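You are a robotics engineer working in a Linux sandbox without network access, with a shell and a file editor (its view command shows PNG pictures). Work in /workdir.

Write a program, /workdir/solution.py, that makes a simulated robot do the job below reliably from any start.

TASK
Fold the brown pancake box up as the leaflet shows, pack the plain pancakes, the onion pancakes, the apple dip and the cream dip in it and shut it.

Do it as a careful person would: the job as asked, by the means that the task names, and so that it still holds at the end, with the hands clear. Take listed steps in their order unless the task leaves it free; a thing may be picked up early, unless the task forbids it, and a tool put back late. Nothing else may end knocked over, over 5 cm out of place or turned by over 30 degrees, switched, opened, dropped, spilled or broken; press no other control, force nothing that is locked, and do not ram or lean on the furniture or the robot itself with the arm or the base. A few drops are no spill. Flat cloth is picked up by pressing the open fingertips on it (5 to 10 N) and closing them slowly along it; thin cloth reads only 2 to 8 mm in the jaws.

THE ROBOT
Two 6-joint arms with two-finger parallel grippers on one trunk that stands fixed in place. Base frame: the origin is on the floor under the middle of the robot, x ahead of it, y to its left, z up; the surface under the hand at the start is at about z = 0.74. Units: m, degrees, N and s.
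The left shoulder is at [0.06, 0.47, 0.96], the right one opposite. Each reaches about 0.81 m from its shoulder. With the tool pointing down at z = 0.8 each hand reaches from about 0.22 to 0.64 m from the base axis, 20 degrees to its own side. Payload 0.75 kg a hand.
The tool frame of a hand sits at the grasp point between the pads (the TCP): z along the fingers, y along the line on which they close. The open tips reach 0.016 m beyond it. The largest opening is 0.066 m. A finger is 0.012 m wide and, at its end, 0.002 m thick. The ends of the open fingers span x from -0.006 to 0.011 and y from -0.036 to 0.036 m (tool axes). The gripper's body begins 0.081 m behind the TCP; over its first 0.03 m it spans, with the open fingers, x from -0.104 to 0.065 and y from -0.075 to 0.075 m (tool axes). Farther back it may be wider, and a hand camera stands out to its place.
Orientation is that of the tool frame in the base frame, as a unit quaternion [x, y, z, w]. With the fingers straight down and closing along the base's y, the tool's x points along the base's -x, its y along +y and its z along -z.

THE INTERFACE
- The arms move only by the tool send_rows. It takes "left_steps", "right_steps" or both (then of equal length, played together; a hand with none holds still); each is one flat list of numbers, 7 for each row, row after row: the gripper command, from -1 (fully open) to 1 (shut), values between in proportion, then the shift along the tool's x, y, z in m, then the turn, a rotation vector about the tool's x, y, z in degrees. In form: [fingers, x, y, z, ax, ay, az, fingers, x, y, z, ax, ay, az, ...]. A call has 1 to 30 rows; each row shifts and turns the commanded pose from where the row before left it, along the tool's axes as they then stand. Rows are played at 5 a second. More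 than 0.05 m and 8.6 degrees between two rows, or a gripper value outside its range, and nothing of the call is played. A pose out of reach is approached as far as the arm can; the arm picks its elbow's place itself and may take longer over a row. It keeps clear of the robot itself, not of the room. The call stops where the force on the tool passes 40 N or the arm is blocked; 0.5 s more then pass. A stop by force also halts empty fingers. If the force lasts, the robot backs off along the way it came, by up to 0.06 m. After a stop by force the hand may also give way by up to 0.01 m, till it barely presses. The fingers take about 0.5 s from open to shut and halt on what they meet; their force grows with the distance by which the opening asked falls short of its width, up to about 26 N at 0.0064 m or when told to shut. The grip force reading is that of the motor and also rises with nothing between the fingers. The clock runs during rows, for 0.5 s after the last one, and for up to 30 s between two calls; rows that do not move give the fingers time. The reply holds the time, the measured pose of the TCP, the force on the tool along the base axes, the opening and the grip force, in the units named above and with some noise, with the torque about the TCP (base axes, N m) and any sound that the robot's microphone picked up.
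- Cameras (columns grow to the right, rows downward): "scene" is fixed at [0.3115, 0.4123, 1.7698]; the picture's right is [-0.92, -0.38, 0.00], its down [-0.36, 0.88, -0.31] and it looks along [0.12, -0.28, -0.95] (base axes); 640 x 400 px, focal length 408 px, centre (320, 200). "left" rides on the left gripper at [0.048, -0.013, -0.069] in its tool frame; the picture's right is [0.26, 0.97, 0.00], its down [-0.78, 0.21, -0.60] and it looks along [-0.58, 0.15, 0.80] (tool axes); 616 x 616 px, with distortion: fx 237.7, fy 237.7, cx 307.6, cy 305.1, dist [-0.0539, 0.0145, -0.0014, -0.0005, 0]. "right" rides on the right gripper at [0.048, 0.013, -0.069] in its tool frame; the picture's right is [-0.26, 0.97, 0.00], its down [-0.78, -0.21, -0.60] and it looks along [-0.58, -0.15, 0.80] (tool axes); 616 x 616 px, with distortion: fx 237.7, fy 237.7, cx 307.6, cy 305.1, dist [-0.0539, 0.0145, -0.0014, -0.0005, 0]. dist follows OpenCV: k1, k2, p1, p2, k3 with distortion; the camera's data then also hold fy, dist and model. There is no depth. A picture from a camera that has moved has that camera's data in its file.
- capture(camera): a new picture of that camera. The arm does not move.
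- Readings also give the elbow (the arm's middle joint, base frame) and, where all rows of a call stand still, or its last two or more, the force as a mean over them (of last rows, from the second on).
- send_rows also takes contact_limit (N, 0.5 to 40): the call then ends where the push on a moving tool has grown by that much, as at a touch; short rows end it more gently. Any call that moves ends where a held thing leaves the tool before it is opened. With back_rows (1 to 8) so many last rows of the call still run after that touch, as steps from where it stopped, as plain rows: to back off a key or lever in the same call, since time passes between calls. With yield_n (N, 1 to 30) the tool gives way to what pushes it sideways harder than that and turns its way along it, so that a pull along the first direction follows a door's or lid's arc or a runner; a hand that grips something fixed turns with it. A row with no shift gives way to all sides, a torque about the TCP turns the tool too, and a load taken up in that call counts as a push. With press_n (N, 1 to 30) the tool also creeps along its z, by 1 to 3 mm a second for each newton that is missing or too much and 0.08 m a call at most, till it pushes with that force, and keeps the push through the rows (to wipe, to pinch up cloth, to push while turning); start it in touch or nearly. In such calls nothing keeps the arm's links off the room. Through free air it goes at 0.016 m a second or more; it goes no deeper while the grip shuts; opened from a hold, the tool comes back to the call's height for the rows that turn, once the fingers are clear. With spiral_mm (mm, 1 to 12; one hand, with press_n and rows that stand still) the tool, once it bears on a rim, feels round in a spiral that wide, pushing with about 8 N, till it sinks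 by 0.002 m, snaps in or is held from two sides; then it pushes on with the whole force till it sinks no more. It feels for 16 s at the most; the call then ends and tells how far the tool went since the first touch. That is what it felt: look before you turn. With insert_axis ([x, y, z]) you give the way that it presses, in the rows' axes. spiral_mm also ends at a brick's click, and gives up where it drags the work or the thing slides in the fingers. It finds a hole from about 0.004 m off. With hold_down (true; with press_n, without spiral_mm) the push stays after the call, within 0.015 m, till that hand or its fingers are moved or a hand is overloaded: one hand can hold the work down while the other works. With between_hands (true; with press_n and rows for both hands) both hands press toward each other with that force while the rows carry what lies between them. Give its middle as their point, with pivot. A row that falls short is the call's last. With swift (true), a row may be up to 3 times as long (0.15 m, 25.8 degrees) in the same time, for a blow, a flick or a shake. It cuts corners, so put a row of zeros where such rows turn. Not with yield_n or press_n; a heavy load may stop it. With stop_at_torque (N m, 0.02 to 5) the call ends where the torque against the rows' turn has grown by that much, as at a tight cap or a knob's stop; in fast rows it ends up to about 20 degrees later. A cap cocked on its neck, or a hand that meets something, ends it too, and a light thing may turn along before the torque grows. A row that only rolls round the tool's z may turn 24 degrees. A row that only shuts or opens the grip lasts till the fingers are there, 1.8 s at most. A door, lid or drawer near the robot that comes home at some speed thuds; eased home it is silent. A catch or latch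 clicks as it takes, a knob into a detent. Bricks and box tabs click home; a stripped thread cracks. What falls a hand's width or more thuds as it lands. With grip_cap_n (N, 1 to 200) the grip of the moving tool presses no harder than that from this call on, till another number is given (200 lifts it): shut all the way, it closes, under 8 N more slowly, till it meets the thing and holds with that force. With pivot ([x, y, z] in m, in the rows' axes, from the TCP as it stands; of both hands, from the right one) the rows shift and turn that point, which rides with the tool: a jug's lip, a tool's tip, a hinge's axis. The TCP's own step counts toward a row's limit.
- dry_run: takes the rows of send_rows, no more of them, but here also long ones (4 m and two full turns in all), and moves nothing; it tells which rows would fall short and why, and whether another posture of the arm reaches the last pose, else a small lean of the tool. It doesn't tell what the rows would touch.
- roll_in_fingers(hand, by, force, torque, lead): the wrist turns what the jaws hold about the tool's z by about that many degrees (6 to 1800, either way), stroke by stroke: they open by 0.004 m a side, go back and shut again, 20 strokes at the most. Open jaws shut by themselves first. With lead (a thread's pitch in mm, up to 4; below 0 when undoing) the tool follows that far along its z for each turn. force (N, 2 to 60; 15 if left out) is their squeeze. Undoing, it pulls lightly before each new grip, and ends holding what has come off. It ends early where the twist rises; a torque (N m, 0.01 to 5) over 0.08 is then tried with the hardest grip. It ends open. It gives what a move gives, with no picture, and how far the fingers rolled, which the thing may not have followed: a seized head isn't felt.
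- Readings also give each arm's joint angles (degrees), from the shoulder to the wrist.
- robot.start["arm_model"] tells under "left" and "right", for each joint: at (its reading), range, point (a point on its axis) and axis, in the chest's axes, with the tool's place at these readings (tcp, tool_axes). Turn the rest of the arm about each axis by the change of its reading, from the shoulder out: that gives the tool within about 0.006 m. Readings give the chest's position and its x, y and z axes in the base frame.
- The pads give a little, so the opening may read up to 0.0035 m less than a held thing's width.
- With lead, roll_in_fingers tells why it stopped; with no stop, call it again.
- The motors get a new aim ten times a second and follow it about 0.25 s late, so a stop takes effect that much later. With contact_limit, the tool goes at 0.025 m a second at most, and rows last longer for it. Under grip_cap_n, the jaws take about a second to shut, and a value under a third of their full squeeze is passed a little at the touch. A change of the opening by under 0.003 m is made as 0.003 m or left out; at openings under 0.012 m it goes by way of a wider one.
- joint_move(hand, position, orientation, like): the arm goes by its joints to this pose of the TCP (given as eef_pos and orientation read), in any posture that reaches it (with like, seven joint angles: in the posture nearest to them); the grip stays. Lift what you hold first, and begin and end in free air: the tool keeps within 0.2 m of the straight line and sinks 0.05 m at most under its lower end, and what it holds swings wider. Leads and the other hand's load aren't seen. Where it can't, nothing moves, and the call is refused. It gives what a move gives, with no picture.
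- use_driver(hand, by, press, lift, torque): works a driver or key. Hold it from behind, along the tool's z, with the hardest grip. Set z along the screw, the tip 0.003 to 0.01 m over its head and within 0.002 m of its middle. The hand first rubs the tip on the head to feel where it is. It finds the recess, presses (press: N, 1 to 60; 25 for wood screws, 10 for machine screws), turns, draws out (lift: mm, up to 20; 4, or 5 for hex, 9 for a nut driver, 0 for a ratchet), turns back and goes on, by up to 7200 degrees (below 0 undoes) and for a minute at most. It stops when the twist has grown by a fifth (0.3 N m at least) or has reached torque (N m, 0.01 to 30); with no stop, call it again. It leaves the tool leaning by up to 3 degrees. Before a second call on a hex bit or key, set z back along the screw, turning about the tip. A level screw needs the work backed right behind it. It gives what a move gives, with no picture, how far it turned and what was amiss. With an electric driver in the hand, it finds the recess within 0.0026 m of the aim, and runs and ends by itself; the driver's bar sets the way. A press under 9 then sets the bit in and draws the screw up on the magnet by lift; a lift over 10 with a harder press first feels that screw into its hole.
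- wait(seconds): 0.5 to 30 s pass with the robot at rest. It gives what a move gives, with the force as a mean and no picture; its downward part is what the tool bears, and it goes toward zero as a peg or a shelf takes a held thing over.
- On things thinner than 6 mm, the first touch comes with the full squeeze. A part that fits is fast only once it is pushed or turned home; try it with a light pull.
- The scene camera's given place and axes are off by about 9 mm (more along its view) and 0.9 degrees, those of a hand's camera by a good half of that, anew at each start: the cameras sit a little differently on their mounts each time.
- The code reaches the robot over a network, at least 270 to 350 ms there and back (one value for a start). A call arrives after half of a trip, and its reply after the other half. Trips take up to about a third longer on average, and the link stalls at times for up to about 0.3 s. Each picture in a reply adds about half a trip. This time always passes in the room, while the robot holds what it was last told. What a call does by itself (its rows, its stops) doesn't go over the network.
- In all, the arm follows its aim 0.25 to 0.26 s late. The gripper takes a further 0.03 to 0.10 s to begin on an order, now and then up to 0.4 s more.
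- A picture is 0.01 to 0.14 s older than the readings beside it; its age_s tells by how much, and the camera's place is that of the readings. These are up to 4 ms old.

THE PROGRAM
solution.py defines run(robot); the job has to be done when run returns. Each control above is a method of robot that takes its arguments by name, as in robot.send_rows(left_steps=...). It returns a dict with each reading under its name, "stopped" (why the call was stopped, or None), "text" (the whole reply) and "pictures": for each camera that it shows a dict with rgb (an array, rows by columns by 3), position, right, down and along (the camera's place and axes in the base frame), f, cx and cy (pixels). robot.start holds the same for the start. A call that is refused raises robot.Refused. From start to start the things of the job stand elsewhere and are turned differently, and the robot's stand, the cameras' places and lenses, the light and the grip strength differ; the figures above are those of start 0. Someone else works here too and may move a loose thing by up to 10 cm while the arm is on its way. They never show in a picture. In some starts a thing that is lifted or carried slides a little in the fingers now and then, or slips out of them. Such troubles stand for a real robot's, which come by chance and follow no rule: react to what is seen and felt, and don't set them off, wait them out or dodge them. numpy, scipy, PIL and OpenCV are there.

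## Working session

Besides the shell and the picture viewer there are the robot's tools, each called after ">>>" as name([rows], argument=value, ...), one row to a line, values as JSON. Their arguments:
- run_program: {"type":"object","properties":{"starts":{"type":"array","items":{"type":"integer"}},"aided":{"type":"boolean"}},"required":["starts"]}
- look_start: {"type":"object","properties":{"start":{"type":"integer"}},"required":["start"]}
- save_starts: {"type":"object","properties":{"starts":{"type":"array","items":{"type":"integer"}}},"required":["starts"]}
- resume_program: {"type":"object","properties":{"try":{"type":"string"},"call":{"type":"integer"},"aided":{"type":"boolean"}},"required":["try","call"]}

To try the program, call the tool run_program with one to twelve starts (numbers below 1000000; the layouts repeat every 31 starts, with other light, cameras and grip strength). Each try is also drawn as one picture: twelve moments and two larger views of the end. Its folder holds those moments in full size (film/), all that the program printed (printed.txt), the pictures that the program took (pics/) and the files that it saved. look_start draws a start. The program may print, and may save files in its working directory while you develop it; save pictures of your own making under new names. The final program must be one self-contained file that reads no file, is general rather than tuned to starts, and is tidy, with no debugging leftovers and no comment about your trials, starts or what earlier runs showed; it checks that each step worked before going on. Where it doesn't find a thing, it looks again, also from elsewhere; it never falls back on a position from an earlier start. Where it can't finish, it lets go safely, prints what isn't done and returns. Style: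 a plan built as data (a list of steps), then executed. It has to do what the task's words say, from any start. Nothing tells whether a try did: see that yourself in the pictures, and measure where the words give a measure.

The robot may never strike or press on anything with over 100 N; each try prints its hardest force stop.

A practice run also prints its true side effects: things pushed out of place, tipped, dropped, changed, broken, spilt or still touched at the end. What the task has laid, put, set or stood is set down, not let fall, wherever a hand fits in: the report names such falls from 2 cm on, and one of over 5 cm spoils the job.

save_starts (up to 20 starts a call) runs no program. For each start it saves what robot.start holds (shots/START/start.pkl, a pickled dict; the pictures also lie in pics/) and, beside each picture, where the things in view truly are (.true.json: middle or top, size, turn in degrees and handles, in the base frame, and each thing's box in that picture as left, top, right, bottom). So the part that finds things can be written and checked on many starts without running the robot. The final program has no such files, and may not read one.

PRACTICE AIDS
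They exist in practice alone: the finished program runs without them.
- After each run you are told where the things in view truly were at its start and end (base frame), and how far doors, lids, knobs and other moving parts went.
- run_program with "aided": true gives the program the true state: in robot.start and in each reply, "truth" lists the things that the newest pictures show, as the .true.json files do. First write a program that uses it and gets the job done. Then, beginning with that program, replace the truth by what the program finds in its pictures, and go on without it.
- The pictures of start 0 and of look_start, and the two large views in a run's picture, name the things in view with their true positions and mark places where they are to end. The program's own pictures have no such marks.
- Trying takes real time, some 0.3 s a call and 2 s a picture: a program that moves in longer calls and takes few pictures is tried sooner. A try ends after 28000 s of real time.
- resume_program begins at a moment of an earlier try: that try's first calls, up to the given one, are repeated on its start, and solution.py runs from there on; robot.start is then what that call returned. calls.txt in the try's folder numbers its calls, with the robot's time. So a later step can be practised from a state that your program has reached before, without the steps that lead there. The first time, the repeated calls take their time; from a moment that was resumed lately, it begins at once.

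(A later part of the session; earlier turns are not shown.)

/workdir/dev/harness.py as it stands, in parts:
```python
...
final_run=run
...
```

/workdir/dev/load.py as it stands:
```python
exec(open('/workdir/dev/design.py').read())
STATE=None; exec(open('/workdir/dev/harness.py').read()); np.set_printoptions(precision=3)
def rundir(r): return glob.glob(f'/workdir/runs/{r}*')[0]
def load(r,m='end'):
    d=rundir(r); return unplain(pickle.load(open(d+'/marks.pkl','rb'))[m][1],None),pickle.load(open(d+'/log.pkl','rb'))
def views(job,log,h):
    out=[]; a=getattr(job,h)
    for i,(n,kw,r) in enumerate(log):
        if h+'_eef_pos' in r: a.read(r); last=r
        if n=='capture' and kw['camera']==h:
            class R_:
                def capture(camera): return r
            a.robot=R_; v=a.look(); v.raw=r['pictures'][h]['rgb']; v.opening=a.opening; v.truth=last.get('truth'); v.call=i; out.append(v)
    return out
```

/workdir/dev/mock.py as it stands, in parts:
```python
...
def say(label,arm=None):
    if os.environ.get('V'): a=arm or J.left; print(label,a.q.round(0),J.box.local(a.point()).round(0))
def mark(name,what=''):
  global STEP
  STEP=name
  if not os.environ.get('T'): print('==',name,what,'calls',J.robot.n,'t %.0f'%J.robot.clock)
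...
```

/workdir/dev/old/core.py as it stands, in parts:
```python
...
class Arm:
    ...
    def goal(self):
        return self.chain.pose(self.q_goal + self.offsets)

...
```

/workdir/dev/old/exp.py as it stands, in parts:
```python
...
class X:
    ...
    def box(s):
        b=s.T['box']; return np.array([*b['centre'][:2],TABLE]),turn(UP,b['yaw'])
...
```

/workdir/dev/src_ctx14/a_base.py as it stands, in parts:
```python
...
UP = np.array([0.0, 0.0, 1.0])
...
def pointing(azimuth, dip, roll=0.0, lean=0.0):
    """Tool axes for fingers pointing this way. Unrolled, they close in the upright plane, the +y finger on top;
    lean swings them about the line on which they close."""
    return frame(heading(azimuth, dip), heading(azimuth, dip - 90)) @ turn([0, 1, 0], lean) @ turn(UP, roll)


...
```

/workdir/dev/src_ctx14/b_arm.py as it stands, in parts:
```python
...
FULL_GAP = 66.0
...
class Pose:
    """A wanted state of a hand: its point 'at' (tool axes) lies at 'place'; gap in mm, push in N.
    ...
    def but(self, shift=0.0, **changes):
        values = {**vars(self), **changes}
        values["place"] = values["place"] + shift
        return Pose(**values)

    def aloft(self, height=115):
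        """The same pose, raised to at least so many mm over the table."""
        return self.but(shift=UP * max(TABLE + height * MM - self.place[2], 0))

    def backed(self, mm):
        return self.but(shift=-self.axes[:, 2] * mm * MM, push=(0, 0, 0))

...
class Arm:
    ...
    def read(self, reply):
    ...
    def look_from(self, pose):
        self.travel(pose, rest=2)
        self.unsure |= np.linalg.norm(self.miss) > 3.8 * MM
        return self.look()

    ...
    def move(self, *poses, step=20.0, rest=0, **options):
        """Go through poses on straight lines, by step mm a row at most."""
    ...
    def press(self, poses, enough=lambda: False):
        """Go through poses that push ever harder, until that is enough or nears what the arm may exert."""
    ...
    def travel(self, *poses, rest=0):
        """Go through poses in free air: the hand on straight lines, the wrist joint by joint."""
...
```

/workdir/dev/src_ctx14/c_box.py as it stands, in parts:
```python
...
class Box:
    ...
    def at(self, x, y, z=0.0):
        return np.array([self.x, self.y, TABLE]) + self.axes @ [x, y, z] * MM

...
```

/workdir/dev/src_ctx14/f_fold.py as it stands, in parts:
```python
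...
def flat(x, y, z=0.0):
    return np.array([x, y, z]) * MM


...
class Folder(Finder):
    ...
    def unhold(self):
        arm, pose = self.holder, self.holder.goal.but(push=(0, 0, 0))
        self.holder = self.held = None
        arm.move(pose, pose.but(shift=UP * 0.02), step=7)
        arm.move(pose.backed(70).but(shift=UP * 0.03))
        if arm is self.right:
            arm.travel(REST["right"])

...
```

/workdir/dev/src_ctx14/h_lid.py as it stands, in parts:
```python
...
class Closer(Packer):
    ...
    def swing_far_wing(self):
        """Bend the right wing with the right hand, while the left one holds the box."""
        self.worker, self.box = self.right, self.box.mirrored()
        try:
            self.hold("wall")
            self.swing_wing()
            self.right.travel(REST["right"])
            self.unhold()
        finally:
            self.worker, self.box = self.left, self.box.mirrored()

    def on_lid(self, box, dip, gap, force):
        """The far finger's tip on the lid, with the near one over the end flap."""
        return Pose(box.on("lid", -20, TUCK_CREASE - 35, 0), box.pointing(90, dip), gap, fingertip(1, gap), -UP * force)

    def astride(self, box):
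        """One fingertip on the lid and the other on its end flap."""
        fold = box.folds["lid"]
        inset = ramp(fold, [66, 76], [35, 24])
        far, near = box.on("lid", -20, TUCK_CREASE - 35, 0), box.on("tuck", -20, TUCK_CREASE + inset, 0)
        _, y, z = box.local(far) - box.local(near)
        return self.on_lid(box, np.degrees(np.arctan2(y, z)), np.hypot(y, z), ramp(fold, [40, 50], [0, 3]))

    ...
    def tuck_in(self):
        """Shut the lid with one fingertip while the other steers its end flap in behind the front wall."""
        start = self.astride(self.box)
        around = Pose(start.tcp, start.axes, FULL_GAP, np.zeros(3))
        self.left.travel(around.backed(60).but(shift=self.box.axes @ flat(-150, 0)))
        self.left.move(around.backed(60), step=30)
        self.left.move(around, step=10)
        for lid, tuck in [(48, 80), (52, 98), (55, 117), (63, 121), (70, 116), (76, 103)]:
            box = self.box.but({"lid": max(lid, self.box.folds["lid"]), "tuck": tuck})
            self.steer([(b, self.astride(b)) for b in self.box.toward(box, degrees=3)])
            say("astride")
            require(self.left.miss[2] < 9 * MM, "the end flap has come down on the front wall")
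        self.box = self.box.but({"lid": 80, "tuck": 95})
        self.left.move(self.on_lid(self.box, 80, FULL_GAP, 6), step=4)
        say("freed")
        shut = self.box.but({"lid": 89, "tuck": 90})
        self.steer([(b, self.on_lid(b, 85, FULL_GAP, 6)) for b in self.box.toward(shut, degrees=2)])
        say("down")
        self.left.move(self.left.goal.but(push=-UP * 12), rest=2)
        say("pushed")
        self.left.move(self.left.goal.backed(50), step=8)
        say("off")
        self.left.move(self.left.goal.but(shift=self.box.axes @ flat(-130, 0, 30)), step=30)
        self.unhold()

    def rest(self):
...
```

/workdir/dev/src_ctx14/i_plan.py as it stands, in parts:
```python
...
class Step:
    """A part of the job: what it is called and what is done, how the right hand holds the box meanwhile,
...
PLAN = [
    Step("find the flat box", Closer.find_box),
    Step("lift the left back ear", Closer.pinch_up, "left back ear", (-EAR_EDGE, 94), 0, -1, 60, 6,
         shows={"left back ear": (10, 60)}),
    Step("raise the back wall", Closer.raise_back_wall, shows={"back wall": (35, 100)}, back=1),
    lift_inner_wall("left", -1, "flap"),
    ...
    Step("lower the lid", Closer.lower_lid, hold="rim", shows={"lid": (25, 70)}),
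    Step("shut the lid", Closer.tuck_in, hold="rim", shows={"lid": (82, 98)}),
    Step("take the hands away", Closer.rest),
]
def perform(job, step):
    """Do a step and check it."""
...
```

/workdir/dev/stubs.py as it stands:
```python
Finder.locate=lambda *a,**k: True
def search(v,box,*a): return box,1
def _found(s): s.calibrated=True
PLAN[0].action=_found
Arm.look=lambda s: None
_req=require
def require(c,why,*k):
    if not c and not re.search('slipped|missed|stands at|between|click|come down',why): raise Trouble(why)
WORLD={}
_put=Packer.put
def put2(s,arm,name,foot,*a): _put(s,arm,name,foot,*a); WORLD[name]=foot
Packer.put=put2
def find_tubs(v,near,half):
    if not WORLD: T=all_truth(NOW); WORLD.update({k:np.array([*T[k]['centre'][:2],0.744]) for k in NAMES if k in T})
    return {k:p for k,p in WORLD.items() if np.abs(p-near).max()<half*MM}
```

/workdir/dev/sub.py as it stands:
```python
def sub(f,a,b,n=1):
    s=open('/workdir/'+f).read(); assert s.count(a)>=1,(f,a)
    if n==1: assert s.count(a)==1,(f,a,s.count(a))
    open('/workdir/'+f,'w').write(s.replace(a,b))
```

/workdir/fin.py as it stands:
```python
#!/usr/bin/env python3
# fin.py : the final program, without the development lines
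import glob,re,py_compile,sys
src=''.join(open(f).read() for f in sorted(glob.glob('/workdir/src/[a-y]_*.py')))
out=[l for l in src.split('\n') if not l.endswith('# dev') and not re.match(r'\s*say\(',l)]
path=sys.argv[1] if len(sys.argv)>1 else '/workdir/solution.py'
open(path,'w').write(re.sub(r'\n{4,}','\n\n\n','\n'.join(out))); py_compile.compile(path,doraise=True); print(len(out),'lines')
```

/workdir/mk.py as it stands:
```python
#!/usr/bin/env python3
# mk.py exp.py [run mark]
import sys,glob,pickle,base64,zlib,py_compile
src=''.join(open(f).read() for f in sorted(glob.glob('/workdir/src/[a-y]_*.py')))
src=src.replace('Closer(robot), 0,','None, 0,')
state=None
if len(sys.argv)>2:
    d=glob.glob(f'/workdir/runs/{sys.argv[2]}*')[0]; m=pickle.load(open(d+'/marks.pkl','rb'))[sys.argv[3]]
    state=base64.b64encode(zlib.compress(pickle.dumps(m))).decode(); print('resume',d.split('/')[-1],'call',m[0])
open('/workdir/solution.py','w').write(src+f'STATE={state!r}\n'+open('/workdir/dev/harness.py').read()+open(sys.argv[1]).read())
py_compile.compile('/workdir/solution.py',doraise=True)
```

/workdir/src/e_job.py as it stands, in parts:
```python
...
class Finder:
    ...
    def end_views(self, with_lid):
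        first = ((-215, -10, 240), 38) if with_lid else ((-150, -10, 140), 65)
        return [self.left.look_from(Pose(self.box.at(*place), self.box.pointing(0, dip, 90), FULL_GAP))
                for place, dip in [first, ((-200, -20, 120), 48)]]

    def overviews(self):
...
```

View /tmp/ov.png

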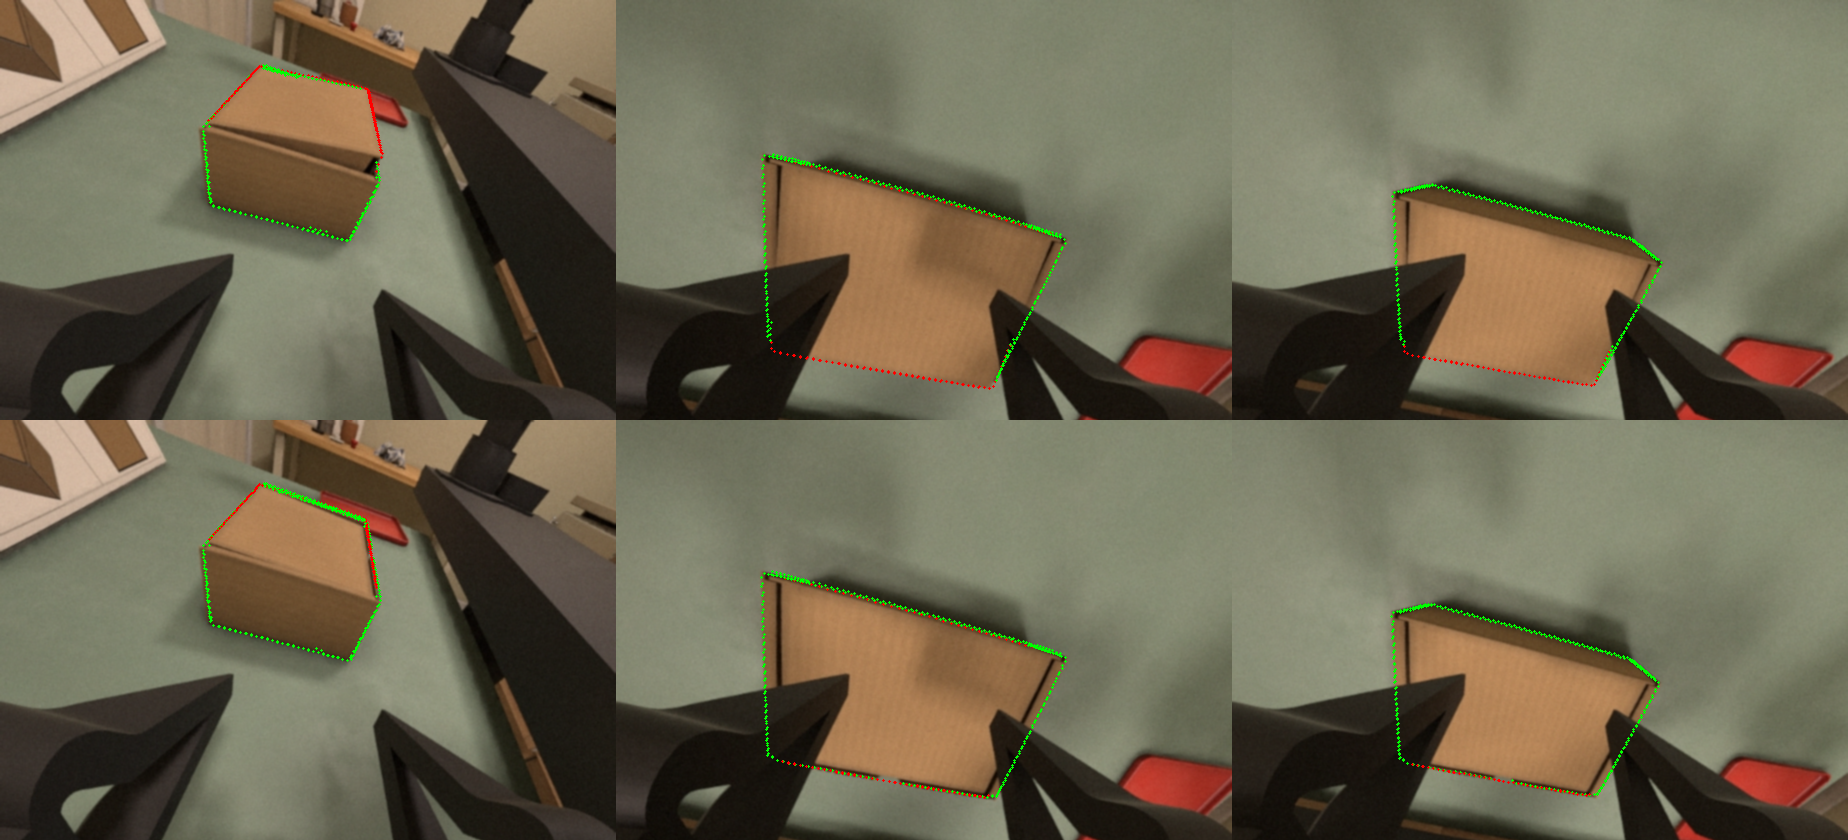

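```bash
cd /workdir; python3 - <<'E'
exec(open('/workdir/dev/sub.py').read())
sub('src/e_job.py','''        first = ((-215, -10, 240), 38) if with_lid else ((-150, -10, 140), 65)
        return [self.left.look_from(Pose(self.box.at(*place), self.box.pointing(0, dip, 90), FULL_GAP))
                for place, dip in [first, ((-200, -20, 120), 48)]]
''','''        """Pictures from the box's left end. A gap under the lid shows only from low down."""
        high, steep = ((-215, -10, 240), 38), ((-150, -10, 140), 65)
        middle, low = ((-200, -20, 120), 48), ((-230, -20, 70), 20)
        looks = [middle, low] if self.box.folds["lid"] > 75 else [high if with_lid else steep, middle]
        return [self.left.look_from(Pose(self.box.at(*place), self.box.pointing(0, dip, 90), FULL_GAP))
                for place, dip in looks]
''')
sub('src/h_lid.py','''        self.left.move(self.left.goal.but(push=-UP * 12), rest=2)
        say("pushed")
''','')
sub('src/h_lid.py','''        self.unhold()

    def rest(self):''','''        self.unhold()

    def press_lid(self):
        """Press the lid's front edge down level with the rims, now that no finger lies on them."""
        arm = self.left
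        pose = Pose(self.box.at(-10, -45, 66), self.box.pointing(0, 90, -90), 0)
        arm.travel(arm.goal.aloft(150), pose.backed(90))
        arm.move(pose.backed(35), step=10)
        arm.move(pose, step=3)
        arm.press([pose.but(push=-UP * force) for force in (8, 16)])
        arm.move(pose, pose.backed(10), step=3)
        arm.move(pose.backed(70), pose.backed(80).but(shift=self.box.axes @ flat(-130, 0)), step=20)
        self.box = self.box.but({"lid": 90, "tuck": 90})

    def rest(self):''')
sub('src/i_plan.py','''    Step("shut the lid", Closer.tuck_in, hold="rim", shows={"lid": (82, 98)}),
''','''    Step("tuck the lid in", Closer.tuck_in, hold="rim", shows={"lid": (77, 98)}),
    Step("press the lid home", Closer.press_lid, shows={"lid": (86.5, 98)}),
''')
E
cat ex/part.py; FAST=1 T=1 timeout 500 python3 dev/mock.py ex/part.py 9 | tail -1
cat > ex/tail.py <<'E'
def main(j):
    for i in range(j.next,len(PLAN)): mark(str(i),PLAN[i].what); perform(j,PLAN[i])
E
timeout 300 python3 dev/mock.py ex/tail.py 082_start29 36 | tail -30
cat > ex/fullh.py <<'E'
HIDE+=['ear','rim','inner','outer','wall top']
def main(j): final_run(j.robot)
E
./mk.py ex/fullh.py 082_start29 36
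```

```text
def main(j):
    import os
    for i in range(int(os.environ.get('N',len(PLAN)))):
        mark(f'{i}',PLAN[i].what)
        if os.environ.get('RETRY') and i>0: j.let_go(); j.inspect(*PLAN[i].shows)
        perform(j,PLAN[i])
    print('DONE',[j.packed(n) for n in PLACES])
DONE [np.True_, np.True_, np.True_, np.True_]
resume 082_start29 call 583Traceback (most recent call last):
  File "/workdir/dev/mock.py", line 81, in <module>
    job,L=load(ARGS[1],ARGS[2]); n=NOW=int(ARGS[1].split('start')[1])%31; s0=L[0][2] if 'arm_model' in L[0][2] else pickle.load(open(f'/workdir/shots/{n}/start.pkl','rb')); del L; m=Mock(s0); R_=Logged(m,0); J=job; J.robot=R_
          ~~~~^^^^^^^^^^^^^^^^^
  File "<string>", line 5, in load
FileNotFoundError: [Errno 2] No such file or directory: '/workdir/runs/082_start29/log.pkl'
```

```bash
cd /workdir; timeout 300 python3 dev/mock.py ex/tail.py 084_start29 36 | tail -30
```

```text
== 36 tuck the lid in calls 0 t 1480
  ! 36 r tuck_in:120/unhold:144  LIMIT 8 [  47.   61.   72.  115.   49. -136.]
== 37 press the lid home calls 18 t 1526
== 38 take the hands away calls 27 t 1555
== end  calls 29 t 1560
```

>>> resume_program(try="082_start29", call=583, aided=true)

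```text
start 29: the program ran to its end; ended at 1566 s after 33 calls; force stops 0; side effects: none; picture: runs/087_start29/film.png
truly, at the start (base frame, m): brown pancake box middle [0.305, 0.151, 0.741], turned -72.0 degrees; plain pancakes middle [0.381, -0.143, 0.757], turned -83.0 degrees; brown pancake box inside top [0.309, 0.152, 0.743], turned -72.0 degrees; onion pancakes middle [0.295, -0.235, 0.757], turned -83.0 degrees; apple dip middle [0.391, -0.224, 0.757], turned -83.0 degrees; cream dip middle [0.285, -0.154, 0.757], turned -83.0 degrees; small red tray middle [0.338, -0.189, 0.746], turned -83.0 degrees; brown pancake box back wall middle [0.4, 0.183, 0.741], turned to -0.0 degrees (shut 90.0, open 0.0); brown pancake box right outer wall middle [0.348, 0.023, 0.741], turned to 0.0 degrees (shut 90.0, open 0.0); brown pancake box front wall middle [0.21, 0.119, 0.741], turned to 0.0 degrees (shut 90.0, open 0.0); brown pancake box right inner wall middle [0.37, -0.043, 0.741], turned to 0.0 degrees (shut 90.0, open 0.0); brown pancake box right back ear middle [0.441, 0.058, 0.741], turned to 0.0 degrees (shut 90.0, open 0.0); brown pancake box right wall top middle [0.359, -0.01, 0.741], turned to 0.0 degrees (shut 90.0, open 0.0); brown pancake box right front ear middle [0.252, -0.005, 0.741], turned to -0.0 degrees (shut 90.0, open 0.0); brown pancake box left outer wall middle [0.262, 0.279, 0.741], turned to 0.0 degrees (shut 90.0, open 0.0); brown pancake box left back ear middle [0.358, 0.307, 0.741], turned to 0.0 degrees (shut 90.0, open 0.0)
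truly, at the end (base frame, m): brown pancake box middle [0.416, 0.211, 0.741], turned -86.0 degrees; small red tray middle [0.338, -0.189, 0.746], turned -83.0 degrees; brown pancake box left wall top middle [0.409, 0.311, 0.804], turned to 94.4 degrees (shut 90.0, open 0.0); brown pancake box left outer wall middle [0.409, 0.314, 0.773], turned to 89.6 degrees (shut 90.0, open 0.0); brown pancake box left lid wing middle [0.409, 0.303, 0.778], turned to 89.0 degrees (shut 90.0, open 0.0); brown pancake box left inner wall middle [0.409, 0.307, 0.773], turned to 84.9 degrees (shut 90.0, open 0.0); brown pancake box lid middle [0.416, 0.211, 0.802], turned to 90.8 degrees (shut 90.0, open 0.0); brown pancake box front wall middle [0.347, 0.206, 0.773], turned to 89.2 degrees (shut 90.0, open 0.0); brown pancake box right wall top middle [0.423, 0.111, 0.804], turned to 93.6 degrees (shut 90.0, open 0.0); brown pancake box right outer wall middle [0.424, 0.108, 0.773], turned to 89.6 degrees (shut 90.0, open 0.0); brown pancake box right inner wall middle [0.423, 0.115, 0.773], turned to 85.8 degrees (shut 90.0, open 0.0); brown pancake box back wall middle [0.484, 0.216, 0.773], turned to 91.2 degrees (shut 90.0, open 0.0)
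truly, parts that move: brown pancake box back wall turns from 90 (shut) to 0 (open) degrees: -0 at the start, -0 to 91.2 on the way, 91.2 at the end; brown pancake box right outer wall turns from 90 (shut) to 0 (open) degrees: 0 at the start, 0 to 89.8 on the way, 89.6 at the end; brown pancake box front wall turns from 90 (shut) to 0 (open) degrees: 0 at the start, 0 to 89.5 on the way, 89.2 at the end; brown pancake box right inner wall turns from 90 (shut) to 0 (open) degrees: 0 at the start, 0 to 85.8 on the way, 85.8 at the end; brown pancake box right back ear turns from 90 (shut) to 0 (open) degrees: 0 at the start, 0 to 0 on the way, 0 at the end; brown pancake box right wall top turns from 90 (shut) to 0 (open) degrees: 0 at the start, 0 to 93.6 on the way, 93.6 at the end; brown pancake box right front ear turns from 90 (shut) to 0 (open) degrees: -0 at the start, -0 to 89.6 on the way, 89.6 at the end; brown pancake box left outer wall turns from 90 (shut) to 0 (open) degrees: 0 at the start, 0 to 89.6 on the way, 89.6 at the end
== 36 tuck the lid in #583 t=1480 d(-7,-2,1) bw=91 fw=90 llw=87 l=35 rlw=93 tf=64
#587 astride l(-21,-5,131) e(-0.8,-2.0,-1.4) F(8,8,-0) op54.8 | d(-7,-2,1) bw=91 fw=90 llw=88 l=49 rlw=93 tf=74
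#588 astride l(-21,-12,124) e(-0.5,-4.1,-3.4) F(6,6,0) op46.5 | d(-7,-2,1) fw=90 llw=88 l=55 rlw=93 tf=90
#589 astride l(-20,-16,120) e(-0.2,-5.0,-2.6) F(3,3,-2) op38.9 | d(-7,-2,1) fw=90 llw=88 l=59 rlw=93 tf=107
#590 astride l(-20,-23,108) e(0.1,-5.0,-3.5) F(1,-3,7) op36.6 | d(-7,-2,1) fw=90 llw=88 l=67 rlw=93 tf=110
#591 astride l(-20,-28,98) e(0.2,-4.5,-2.5) F(-5,-7,4) op37.0 | d(-7,-2,1) fw=90 llw=89 l=72 rlw=93 tf=105
#592 astride l(-20,-29,88) e(-0.1,-2.0,-1.9) F(-5,-4,4) op40.3 | d(-7,-2,1) fw=90 llw=89 l=77 rlw=96 tf=99
#593 freed l(-23,-24,83) e(-2.9,4.5,-0.8) F(-4,0,5) op66.0 | d(-7,-2,1) fw=90 llw=89 l=79 rlw=99 tf=99
#594 down l(-23,-24,76) e(-2.8,6.0,8.2) F(-5,-4,25) op65.3 | d(-7,-2,1) fw=90 llw=89 l=83 rlw=109 tf=96
#595 off l(-22,-35,116) e(-2.4,-0.8,-2.3) F(0,1,-8) op65.7 | d(-7,-2,1) bw=91 fw=89 llw=89 l=90 rlw=93 tf=90
  fit [ 0.4 -0.5 -0. ] 449 agree 0.97 lid 89
#603 looked l(-231,-21,69) e(-0.8,-0.9,-1.1) F(3,-5,4) op65.7 | d(-8,-2,1) bw=91 fw=89 llw=89 l=90 rlw=93 tf=90
== 37 press the lid home #603 t=1528 d(-8,-2,1) bw=91 fw=89 llw=89 l=90 rlw=93 tf=90
#607 press l(-10,-47,62) e(-0.4,-2.2,-3.6) F(-0,-0,9) op0.0 | d(-8,-2,1) bw=91 fw=89 llw=89 l=91 rlw=93 tf=89
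#608 press l(-11,-47,62) e(-0.5,-2.1,-3.6) F(-1,-1,16) op0.0 | d(-8,-2,1) bw=91 fw=89 llw=89 l=91 rlw=93 tf=89
  fit [-0.   0.1 -0. ] 419 agree 0.98 lid 89
#614 looked l(-230,-20,68) e(-0.3,-0.0,-1.7) F(2,-3,4) op65.7 | d(-7,-2,1) bw=91 fw=89 llw=89 l=91 rlw=93 tf=89
== 38 take the hands away #614 t=1559 d(-7,-2,1) bw=91 fw=89 llw=89 l=91 rlw=93 tf=89
The box is folded, packed and shut.
== end  #616 t=1566 d(-7,-2,1) bw=91 fw=89 llw=89 l=91 rlw=93 tf=89
```

```bash
cd /workdir; python3 - <<'E'
exec(open('/workdir/dev/sub.py').read())
sub('src/h_lid.py','''        say("freed")
''','''        say("freed")
        self.unhold()
        say("alone")
''')
sub('src/h_lid.py','''flat(-130, 0, 30)), step=30)
        self.unhold()
''','''flat(-130, 0, 30)), step=30)
''')
sub('src/h_lid.py','''"""Press the lid's front edge down level with the rims, now that no finger lies on them."""''','''"""Press the lid's front edge down level with the rims."""''')
sub('src/h_lid.py','''"""Shut the lid with one fingertip while the other steers its end flap in behind the front wall."""''','''"""Shut the lid with one fingertip while the other steers its end flap in behind the front wall.
        The other hand leaves the rim before the lid gets there."""''')
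E
timeout 300 python3 dev/mock.py ex/tail.py 084_start29 36 | tail; ./mk.py ex/fullh.py 082_start29 36
```

```text
== 36 tuck the lid in calls 0 t 1480
  ! 36 r tuck_in:115/unhold:144  LIMIT 8 [  47.   61.   72.  115.   49. -136.]
== 37 press the lid home calls 18 t 1526
== 38 take the hands away calls 27 t 1555
== end  calls 29 t 1560
resume 082_start29 call 583
```

>>> resume_program(try="082_start29", call=583, aided=true)

```text
start 29: the program ran to its end; ended at 1566 s after 33 calls; force stops 0; side effects: none; picture: runs/088_start29/film.png
truly, at the start (base frame, m): brown pancake box middle [0.305, 0.151, 0.741], turned -72.0 degrees; plain pancakes middle [0.381, -0.143, 0.757], turned -83.0 degrees; brown pancake box inside top [0.309, 0.152, 0.743], turned -72.0 degrees; onion pancakes middle [0.295, -0.235, 0.757], turned -83.0 degrees; apple dip middle [0.391, -0.224, 0.757], turned -83.0 degrees; cream dip middle [0.285, -0.154, 0.757], turned -83.0 degrees; small red tray middle [0.338, -0.189, 0.746], turned -83.0 degrees; brown pancake box back wall middle [0.4, 0.183, 0.741], turned to -0.0 degrees (shut 90.0, open 0.0); brown pancake box right outer wall middle [0.348, 0.023, 0.741], turned to 0.0 degrees (shut 90.0, open 0.0); brown pancake box front wall middle [0.21, 0.119, 0.741], turned to 0.0 degrees (shut 90.0, open 0.0); brown pancake box right inner wall middle [0.37, -0.043, 0.741], turned to 0.0 degrees (shut 90.0, open 0.0); brown pancake box right back ear middle [0.441, 0.058, 0.741], turned to 0.0 degrees (shut 90.0, open 0.0); brown pancake box right wall top middle [0.359, -0.01, 0.741], turned to 0.0 degrees (shut 90.0, open 0.0); brown pancake box right front ear middle [0.252, -0.005, 0.741], turned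 to -0.0 degrees (shut 90.0, open 0.0); brown pancake box left outer wall middle [0.262, 0.279, 0.741], turned to 0.0 degrees (shut 90.0, open 0.0); brown pancake box left back ear middle [0.358, 0.307, 0.741], turned to 0.0 degrees (shut 90.0, open 0.0)
truly, at the end (base frame, m): brown pancake box middle [0.415, 0.211, 0.741], turned -86.0 degrees; small red tray middle [0.338, -0.189, 0.746], turned -83.0 degrees; brown pancake box left wall top middle [0.408, 0.311, 0.804], turned to 94.4 degrees (shut 90.0, open 0.0); brown pancake box left outer wall middle [0.408, 0.315, 0.773], turned to 89.6 degrees (shut 90.0, open 0.0); brown pancake box left lid wing middle [0.408, 0.304, 0.778], turned to 89.0 degrees (shut 90.0, open 0.0); brown pancake box left inner wall middle [0.409, 0.308, 0.773], turned to 84.9 degrees (shut 90.0, open 0.0); brown pancake box lid middle [0.416, 0.211, 0.802], turned to 90.8 degrees (shut 90.0, open 0.0); brown pancake box front wall middle [0.346, 0.206, 0.773], turned to 89.2 degrees (shut 90.0, open 0.0); brown pancake box right wall top middle [0.423, 0.111, 0.804], turned to 93.6 degrees (shut 90.0, open 0.0); brown pancake box right outer wall middle [0.423, 0.108, 0.773], turned to 89.6 degrees (shut 90.0, open 0.0); brown pancake box right inner wall middle [0.422, 0.115, 0.773], turned to 85.8 degrees (shut 90.0, open 0.0); brown pancake box back wall middle [0.484, 0.216, 0.773], turned to 91.2 degrees (shut 90.0, open 0.0)
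truly, parts that move: brown pancake box back wall turns from 90 (shut) to 0 (open) degrees: -0 at the start, -0 to 91.2 on the way, 91.2 at the end; brown pancake box right outer wall turns from 90 (shut) to 0 (open) degrees: 0 at the start, 0 to 89.8 on the way, 89.6 at the end; brown pancake box front wall turns from 90 (shut) to 0 (open) degrees: 0 at the start, 0 to 89.5 on the way, 89.2 at the end; brown pancake box right inner wall turns from 90 (shut) to 0 (open) degrees: 0 at the start, 0 to 85.8 on the way, 85.8 at the end; brown pancake box right back ear turns from 90 (shut) to 0 (open) degrees: 0 at the start, 0 to 0 on the way, 0 at the end; brown pancake box right wall top turns from 90 (shut) to 0 (open) degrees: 0 at the start, 0 to 93.6 on the way, 93.6 at the end; brown pancake box right front ear turns from 90 (shut) to 0 (open) degrees: -0 at the start, -0 to 89.6 on the way, 89.6 at the end; brown pancake box left outer wall turns from 90 (shut) to 0 (open) degrees: 0 at the start, 0 to 89.6 on the way, 89.6 at the end
== 36 tuck the lid in #583 t=1480 d(-7,-2,1) bw=91 fw=90 llw=87 l=35 rlw=93 tf=64
#587 astride l(-21,-5,131) e(-0.8,-2.0,-1.4) F(8,8,-0) op54.8 | d(-7,-2,1) bw=91 fw=90 llw=88 l=49 rlw=93 tf=74
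#588 astride l(-21,-12,124) e(-0.5,-4.1,-3.4) F(6,6,0) op46.5 | d(-7,-2,1) fw=90 llw=88 l=55 rlw=93 tf=90
#589 astride l(-20,-16,120) e(-0.2,-5.0,-2.6) F(3,3,-2) op38.9 | d(-7,-2,1) fw=90 llw=88 l=59 rlw=93 tf=107
#590 astride l(-20,-23,108) e(0.1,-5.0,-3.5) F(1,-3,7) op36.6 | d(-7,-2,1) fw=90 llw=88 l=67 rlw=93 tf=110
#591 astride l(-20,-28,98) e(0.2,-4.5,-2.5) F(-5,-7,4) op37.0 | d(-7,-2,1) fw=90 llw=89 l=72 rlw=93 tf=105
#592 astride l(-20,-29,89) e(-0.3,-2.1,-1.5) F(-4,-3,4) op40.3 | d(-7,-2,1) fw=90 llw=89 l=77 rlw=95 tf=99
#593 freed l(-22,-24,83) e(-2.2,4.1,-0.6) F(-3,-0,5) op66.0 | d(-7,-2,1) fw=90 llw=89 l=79 rlw=99 tf=99
#596 alone l(-22,-26,80) e(-2.4,2.3,-3.4) F(-3,-1,3) op66.0 | d(-7,-2,1) bw=91 fw=90 llw=89 l=81 rlw=93 tf=98
#597 down l(-23,-31,64) e(-3.1,-1.0,-4.1) F(-1,1,6) op66.0 | d(-7,-2,1) bw=91 fw=89 llw=89 l=90 rlw=93 tf=90
#598 off l(-22,-36,115) e(-1.7,-1.3,-2.8) F(1,1,-7) op65.7 | d(-7,-2,1) bw=91 fw=89 llw=89 l=90 rlw=93 tf=89
  fit [-0.4 -0.  -0.1] 448 agree 0.97 lid 89
#603 looked l(-231,-21,68) e(-0.7,-1.3,-2.1) F(3,-6,5) op65.7 | d(-7,-1,1) bw=91 fw=89 llw=89 l=90 rlw=93 tf=89
== 37 press the lid home #603 t=1528 d(-7,-1,1) bw=91 fw=89 llw=89 l=90 rlw=93 tf=89
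#607 press l(-11,-47,62) e(-0.6,-2.0,-3.6) F(-2,-2,7) op0.0 | d(-7,-2,1) bw=91 fw=89 llw=89 l=91 rlw=93 tf=89
#608 press l(-11,-47,62) e(-0.7,-1.9,-3.6) F(-0,-1,17) op0.0 | d(-7,-2,1) bw=91 fw=89 llw=89 l=91 rlw=93 tf=89
  fit [-0.1  0.1 -0. ] 418 agree 0.97 lid 89
#614 looked l(-231,-21,68) e(-0.7,-1.5,-2.2) F(3,-5,4) op65.7 | d(-7,-2,1) bw=91 fw=89 llw=89 l=91 rlw=93 tf=89
== 38 take the hands away #614 t=1559 d(-7,-2,1) bw=91 fw=89 llw=89 l=91 rlw=93 tf=89
The box is folded, packed and shut.
== end  #616 t=1566 d(-7,-2,1) bw=91 fw=89 llw=89 l=91 rlw=93 tf=89
```

```bash
cd /workdir; FAST=1 T=1 timeout 500 python3 dev/mock.py ex/part.py 9 | tail -1; rm -rf dev/src_ctx14; cp -r src dev/src_ctx14; ./fin.py; grep -n "say(\|# dev\|truth\|open(" solution.py; awk 'length>120' solution.py | wc -l; md5sum solution.py
```

```text
DONE [np.True_, np.True_, np.True_, np.True_]
1654 lines
0
e30e708fc459e7c62cb171edfb5885c9  solution.py
```

>>> run_program(starts=[59,32])

```text
start 59: the program ran to its end; ended at 1648 s after 632 calls; force stops 0; side effects: none; picture: runs/089_start59/film.png
truly, at the start (base frame, m): brown pancake box middle [0.346, 0.235, 0.741], turned -75.0 degrees; plain pancakes middle [0.484, -0.118, 0.757], turned -116.0 degrees; brown pancake box inside top [0.35, 0.236, 0.743], turned -75.0 degrees; onion pancakes middle [0.362, -0.15, 0.757], turned -116.0 degrees; apple dip middle [0.448, -0.192, 0.757], turned -116.0 degrees; cream dip middle [0.398, -0.076, 0.757], turned -116.0 degrees; brown pancake box back wall middle [0.443, 0.261, 0.741], turned to -0.0 degrees (shut 90.0, open 0.0); brown pancake box front wall middle [0.249, 0.209, 0.741], turned to 0.0 degrees (shut 90.0, open 0.0); brown pancake box right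 outer wall middle [0.381, 0.104, 0.741], turned to 0.0 degrees (shut 90.0, open 0.0); brown pancake box left outer wall middle [0.311, 0.365, 0.741], turned to 0.0 degrees (shut 90.0, open 0.0); brown pancake box right back ear middle [0.476, 0.134, 0.741], turned to 0.0 degrees (shut 90.0, open 0.0); brown pancake box right wall top middle [0.39, 0.071, 0.741], turned to 0.0 degrees (shut 90.0, open 0.0); brown pancake box right front ear middle [0.284, 0.082, 0.741], turned to -0.0 degrees (shut 90.0, open 0.0); brown pancake box left back ear middle [0.408, 0.387, 0.741], turned to 0.0 degrees (shut 90.0, open 0.0); small red tray middle [0.423, -0.134, 0.746], turned -116.0 degrees; brown pancake box left front ear middle [0.216, 0.335, 0.741], turned to -0.0 degrees (shut 90.0, open 0.0)
truly, at the end (base frame, m): brown pancake box middle [0.424, 0.206, 0.741], turned -86.0 degrees; small red tray middle [0.423, -0.134, 0.746], turned -116.0 degrees; brown pancake box left wall top middle [0.418, 0.306, 0.804], turned to 93.8 degrees (shut 90.0, open 0.0); brown pancake box left outer wall middle [0.418, 0.31, 0.773], turned to 89.6 degrees (shut 90.0, open 0.0); brown pancake box left lid wing middle [0.418, 0.298, 0.778], turned to 89.8 degrees (shut 90.0, open 0.0); brown pancake box left inner wall middle [0.418, 0.303, 0.773], turned to 85.6 degrees (shut 90.0, open 0.0); brown pancake box lid middle [0.425, 0.206, 0.802], turned to 90.9 degrees (shut 90.0, open 0.0); brown pancake box front wall middle [0.355, 0.202, 0.773], turned to 89.2 degrees (shut 90.0, open 0.0); brown pancake box right wall top middle [0.431, 0.106, 0.804], turned to 93.7 degrees (shut 90.0, open 0.0); brown pancake box right outer wall middle [0.431, 0.103, 0.773], turned to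 89.6 degrees (shut 90.0, open 0.0); brown pancake box right inner wall middle [0.43, 0.11, 0.773], turned to 85.6 degrees (shut 90.0, open 0.0); brown pancake box right lid wing middle [0.429, 0.115, 0.779], turned to 91.9 degrees (shut 90.0, open 0.0); brown pancake box back wall middle [0.492, 0.211, 0.773], turned to 91.1 degrees (shut 90.0, open 0.0)
truly, parts that move: brown pancake box back wall turns from 90 (shut) to 0 (open) degrees: -0 at the start, -0.1 to 152.8 on the way, 91.1 at the end; brown pancake box front wall turns from 90 (shut) to 0 (open) degrees: 0 at the start, 0 to 150.8 on the way, 89.2 at the end; brown pancake box right outer wall turns from 90 (shut) to 0 (open) degrees: 0 at the start, -2.9 to 90.4 on the way, 89.6 at the end; brown pancake box left outer wall turns from 90 (shut) to 0 (open) degrees: 0 at the start, -0.8 to 90.4 on the way, 89.6 at the end; brown pancake box right back ear turns from 90 (shut) to 0 (open) degrees: 0 at the start, -27.3 to 155.6 on the way, 89.6 at the end; brown pancake box right wall top turns from 90 (shut) to 0 (open) degrees: 0 at the start, -0.5 to 95.4 on the way, 93.7 at the end; brown pancake box right front ear turns from 90 (shut) to 0 (open) degrees: -0 at the start, -34.9 to 170.5 on the way, 89.6 at the end; brown pancake box left back ear turns from 90 (shut) to 0 (open) degrees: 0 at the start, -43.8 to 153.8 on the way, 89.6 at the end
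The box is folded, packed and shut.

start 32: the program ran to its end; ended at 1700 s after 670 calls; force stops 0; side effects: none; picture: runs/089_start32/film.png
truly, at the start (base frame, m): brown pancake box middle [0.343, 0.303, 0.741], turned -124.0 degrees; plain pancakes middle [0.319, -0.074, 0.757], turned 27.0 degrees; brown pancake box inside top [0.346, 0.301, 0.743], turned -124.0 degrees; onion pancakes middle [0.436, -0.123, 0.757], turned 27.0 degrees; apple dip middle [0.392, -0.037, 0.757], turned 27.0 degrees; cream dip middle [0.362, -0.16, 0.757], turned 27.0 degrees; brown pancake box back wall middle [0.426, 0.246, 0.741], turned to -0.0 degrees (shut 90.0, open 0.0); small red tray middle [0.377, -0.099, 0.746], turned 27.0 degrees; brown pancake box left back ear middle [0.498, 0.356, 0.741], turned to 0.0 degrees (shut 90.0, open 0.0); brown pancake box left outer wall middle [0.418, 0.415, 0.741], turned to 0.0 degrees (shut 90.0, open 0.0); brown pancake box lid middle [0.508, 0.191, 0.741], turned to 0.0 degrees (shut 90.0, open 0.0); brown pancake box left wall top middle [0.438, 0.444, 0.741], turned to 0.0 degrees (shut 90.0, open 0.0); brown pancake box front wall middle [0.26, 0.359, 0.741], turned to 0.0 degrees (shut 90.0, open 0.0); brown pancake box right back ear middle [0.351, 0.139, 0.741], turned to 0.0 degrees (shut 90.0, open 0.0); brown pancake box left lid wing middle [0.574, 0.286, 0.741], turned to 0.0 degrees (shut 90.0, open 0.0); brown pancake box right outer wall middle [0.267, 0.191, 0.741], turned to 0.0 degrees (shut 90.0, open 0.0)
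truly, at the end (base frame, m): brown pancake box middle [0.431, 0.206, 0.741], turned -85.0 degrees; small red tray middle [0.377, -0.099, 0.746], turned 27.0 degrees; brown pancake box left wall top middle [0.423, 0.305, 0.804], turned to 93.7 degrees (shut 90.0, open 0.0); brown pancake box left outer wall middle [0.422, 0.309, 0.773], turned to 89.6 degrees (shut 90.0, open 0.0); brown pancake box left lid wing middle [0.423, 0.298, 0.778], turned to 89.0 degrees (shut 90.0, open 0.0); brown pancake box left inner wall middle [0.423, 0.302, 0.773], turned to 85.7 degrees (shut 90.0, open 0.0); brown pancake box lid middle [0.432, 0.206, 0.802], turned to 90.8 degrees (shut 90.0, open 0.0); brown pancake box front wall middle [0.362, 0.2, 0.773], turned to 89.2 degrees (shut 90.0, open 0.0); brown pancake box right wall top middle [0.44, 0.106, 0.804], turned to 93.9 degrees (shut 90.0, open 0.0); brown pancake box right outer wall middle [0.44, 0.102, 0.773], turned to 89.6 degrees (shut 90.0, open 0.0); brown pancake box right inner wall middle [0.439, 0.11, 0.773], turned to 85.5 degrees (shut 90.0, open 0.0); brown pancake box right lid wing middle [0.438, 0.114, 0.778], turned to 89.7 degrees (shut 90.0, open 0.0)
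truly, parts that move: brown pancake box back wall turns from 90 (shut) to 0 (open) degrees: -0 at the start, -0.1 to 152.7 on the way, 91.2 at the end; brown pancake box left back ear turns from 90 (shut) to 0 (open) degrees: 0 at the start, -43.6 to 156.4 on the way, 89.6 at the end; brown pancake box left outer wall turns from 90 (shut) to 0 (open) degrees: 0 at the start, -1.7 to 90.5 on the way, 89.6 at the end; brown pancake box lid turns from 90 (shut) to 0 (open) degrees: 0 at the start, -8.6 to 90.8 on the way, 90.8 at the end; brown pancake box left wall top turns from 90 (shut) to 0 (open) degrees: 0 at the start, -0.4 to 97.5 on the way, 93.7 at the end; brown pancake box front wall turns from 90 (shut) to 0 (open) degrees: 0 at the start, 0 to 151.6 on the way, 89.2 at the end; brown pancake box right back ear turns from 90 (shut) to 0 (open) degrees: 0 at the start, -43.4 to 156.9 on the way, 89.6 at the end; brown pancake box left lid wing turns from 90 (shut) to 0 (open) degrees: 0 at the start, 0 to 165.7 on the way, 89 at the end
Could not pack the onion pancakes: the onion pancakes is no longer there.
The box is folded, packed and shut.
```

```bash
cd /workdir; md5sum solution.py; python3 -c "
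import cv2,numpy as np,glob
rows=[]
for r in ('089_start59','089_start32'):
    f=sorted(glob.glob(f'runs/{r}/film/*.png')); p=sorted(glob.glob(f'runs/{r}/pics/*_left.png'))
    rows.append(np.hstack([cv2.resize(cv2.imread(x),(640,400)) for x in f[-2:]]+[cv2.imread(p[-1])[:400]]))
cv2.imwrite('/tmp/a.png',np.vstack(rows))"
```

```text
e30e708fc459e7c62cb171edfb5885c9  solution.py
```

View /tmp/a.png

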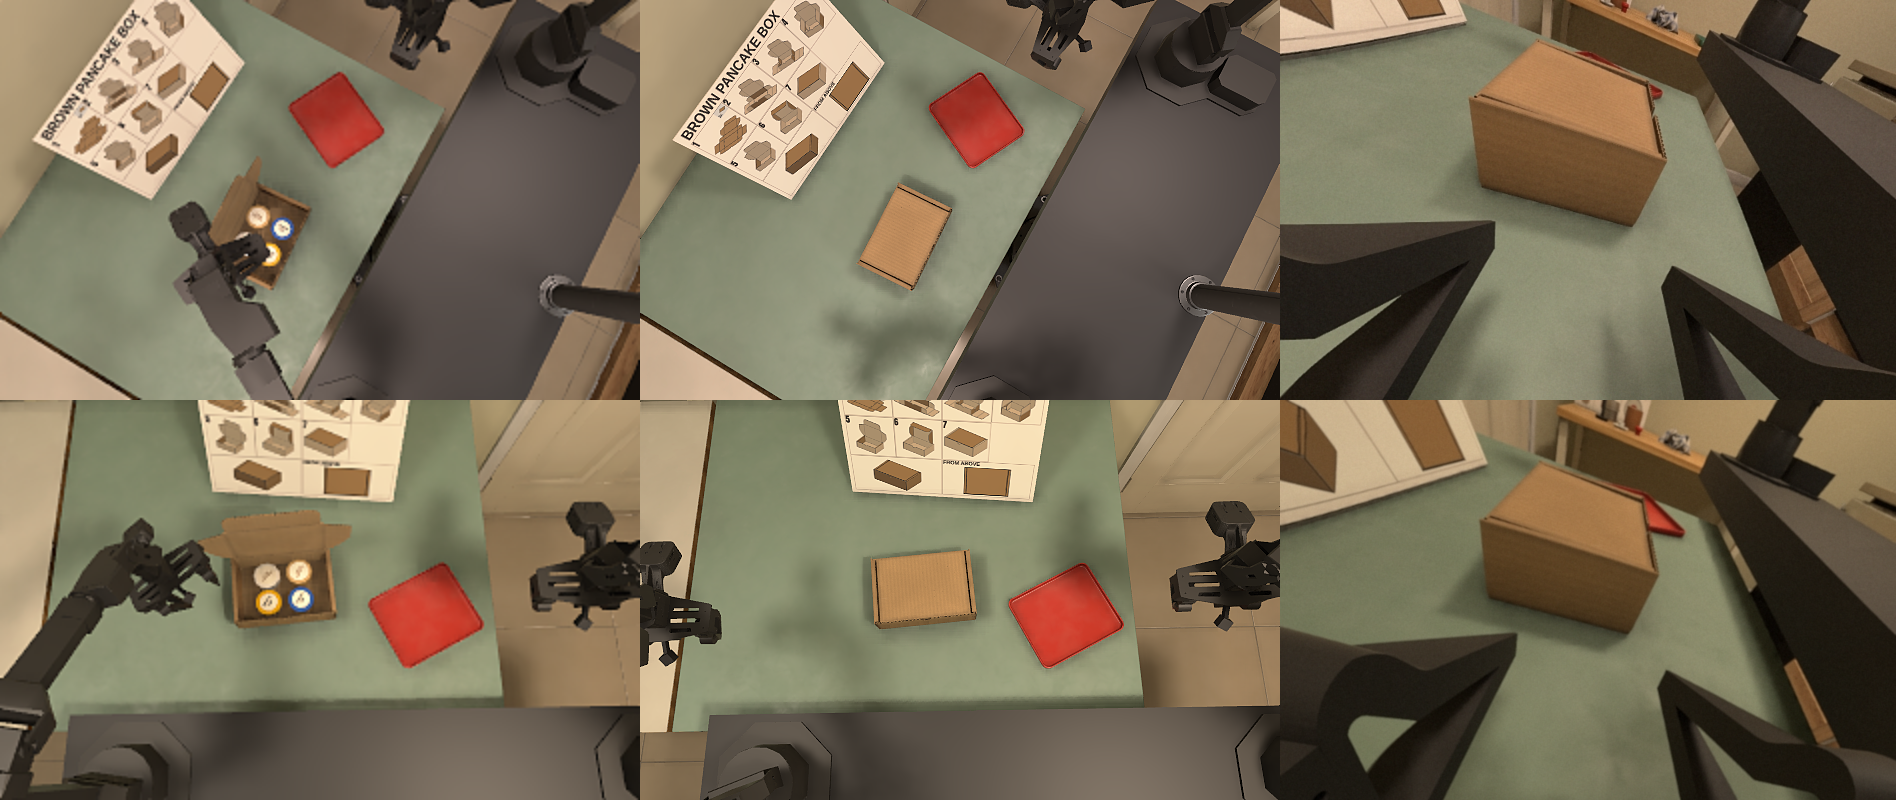

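```bash
cd /workdir; ls runs/089_start32/pics/*.png | sed 's/.*\///;s/.png//' | tail -62 | tr '\n' ' '; python3 -c "
import cv2,numpy as np,glob
p=sorted(glob.glob('runs/089_start32/pics/*.png')); k=[i for i,f in enumerate(p) if 'right' in f and int(f.split('/')[-1][:3])>300][0]
ims=[]
for f in p[k+7:k+25]:
    im=cv2.resize(cv2.imread(f),(308,308)); cv2.putText(im,f.split('/')[-1],(5,300),0,0.6,(255,255,255),1); ims.append(im)
cv2.imwrite('/tmp/a.png',np.vstack([np.hstack(ims[i:i+6]) for i in (0,6,12)]))"
```

```text
420_left 422_right 424_right 427_right 429_right 440_left 442_left 446_left 448_left 458_left 461_right 463_right 476_left 478_left 482_left 484_left 493_left 495_left 498_left 500_left 503_right 505_right 507_right 510_right 512_right 516_left 518_left 521_left 523_left 527_left 529_left 534_left 536_left 545_left 548_right 550_right 563_left 565_left 569_left 571_left 580_left 583_right 585_right 598_left 601_left 605_left 607_left 616_left 621_left 623_left 637_left 639_left 654_left 656_left 680_left 682_left 696_left 698_left 717_left 719_left 728_left 730_left 
```

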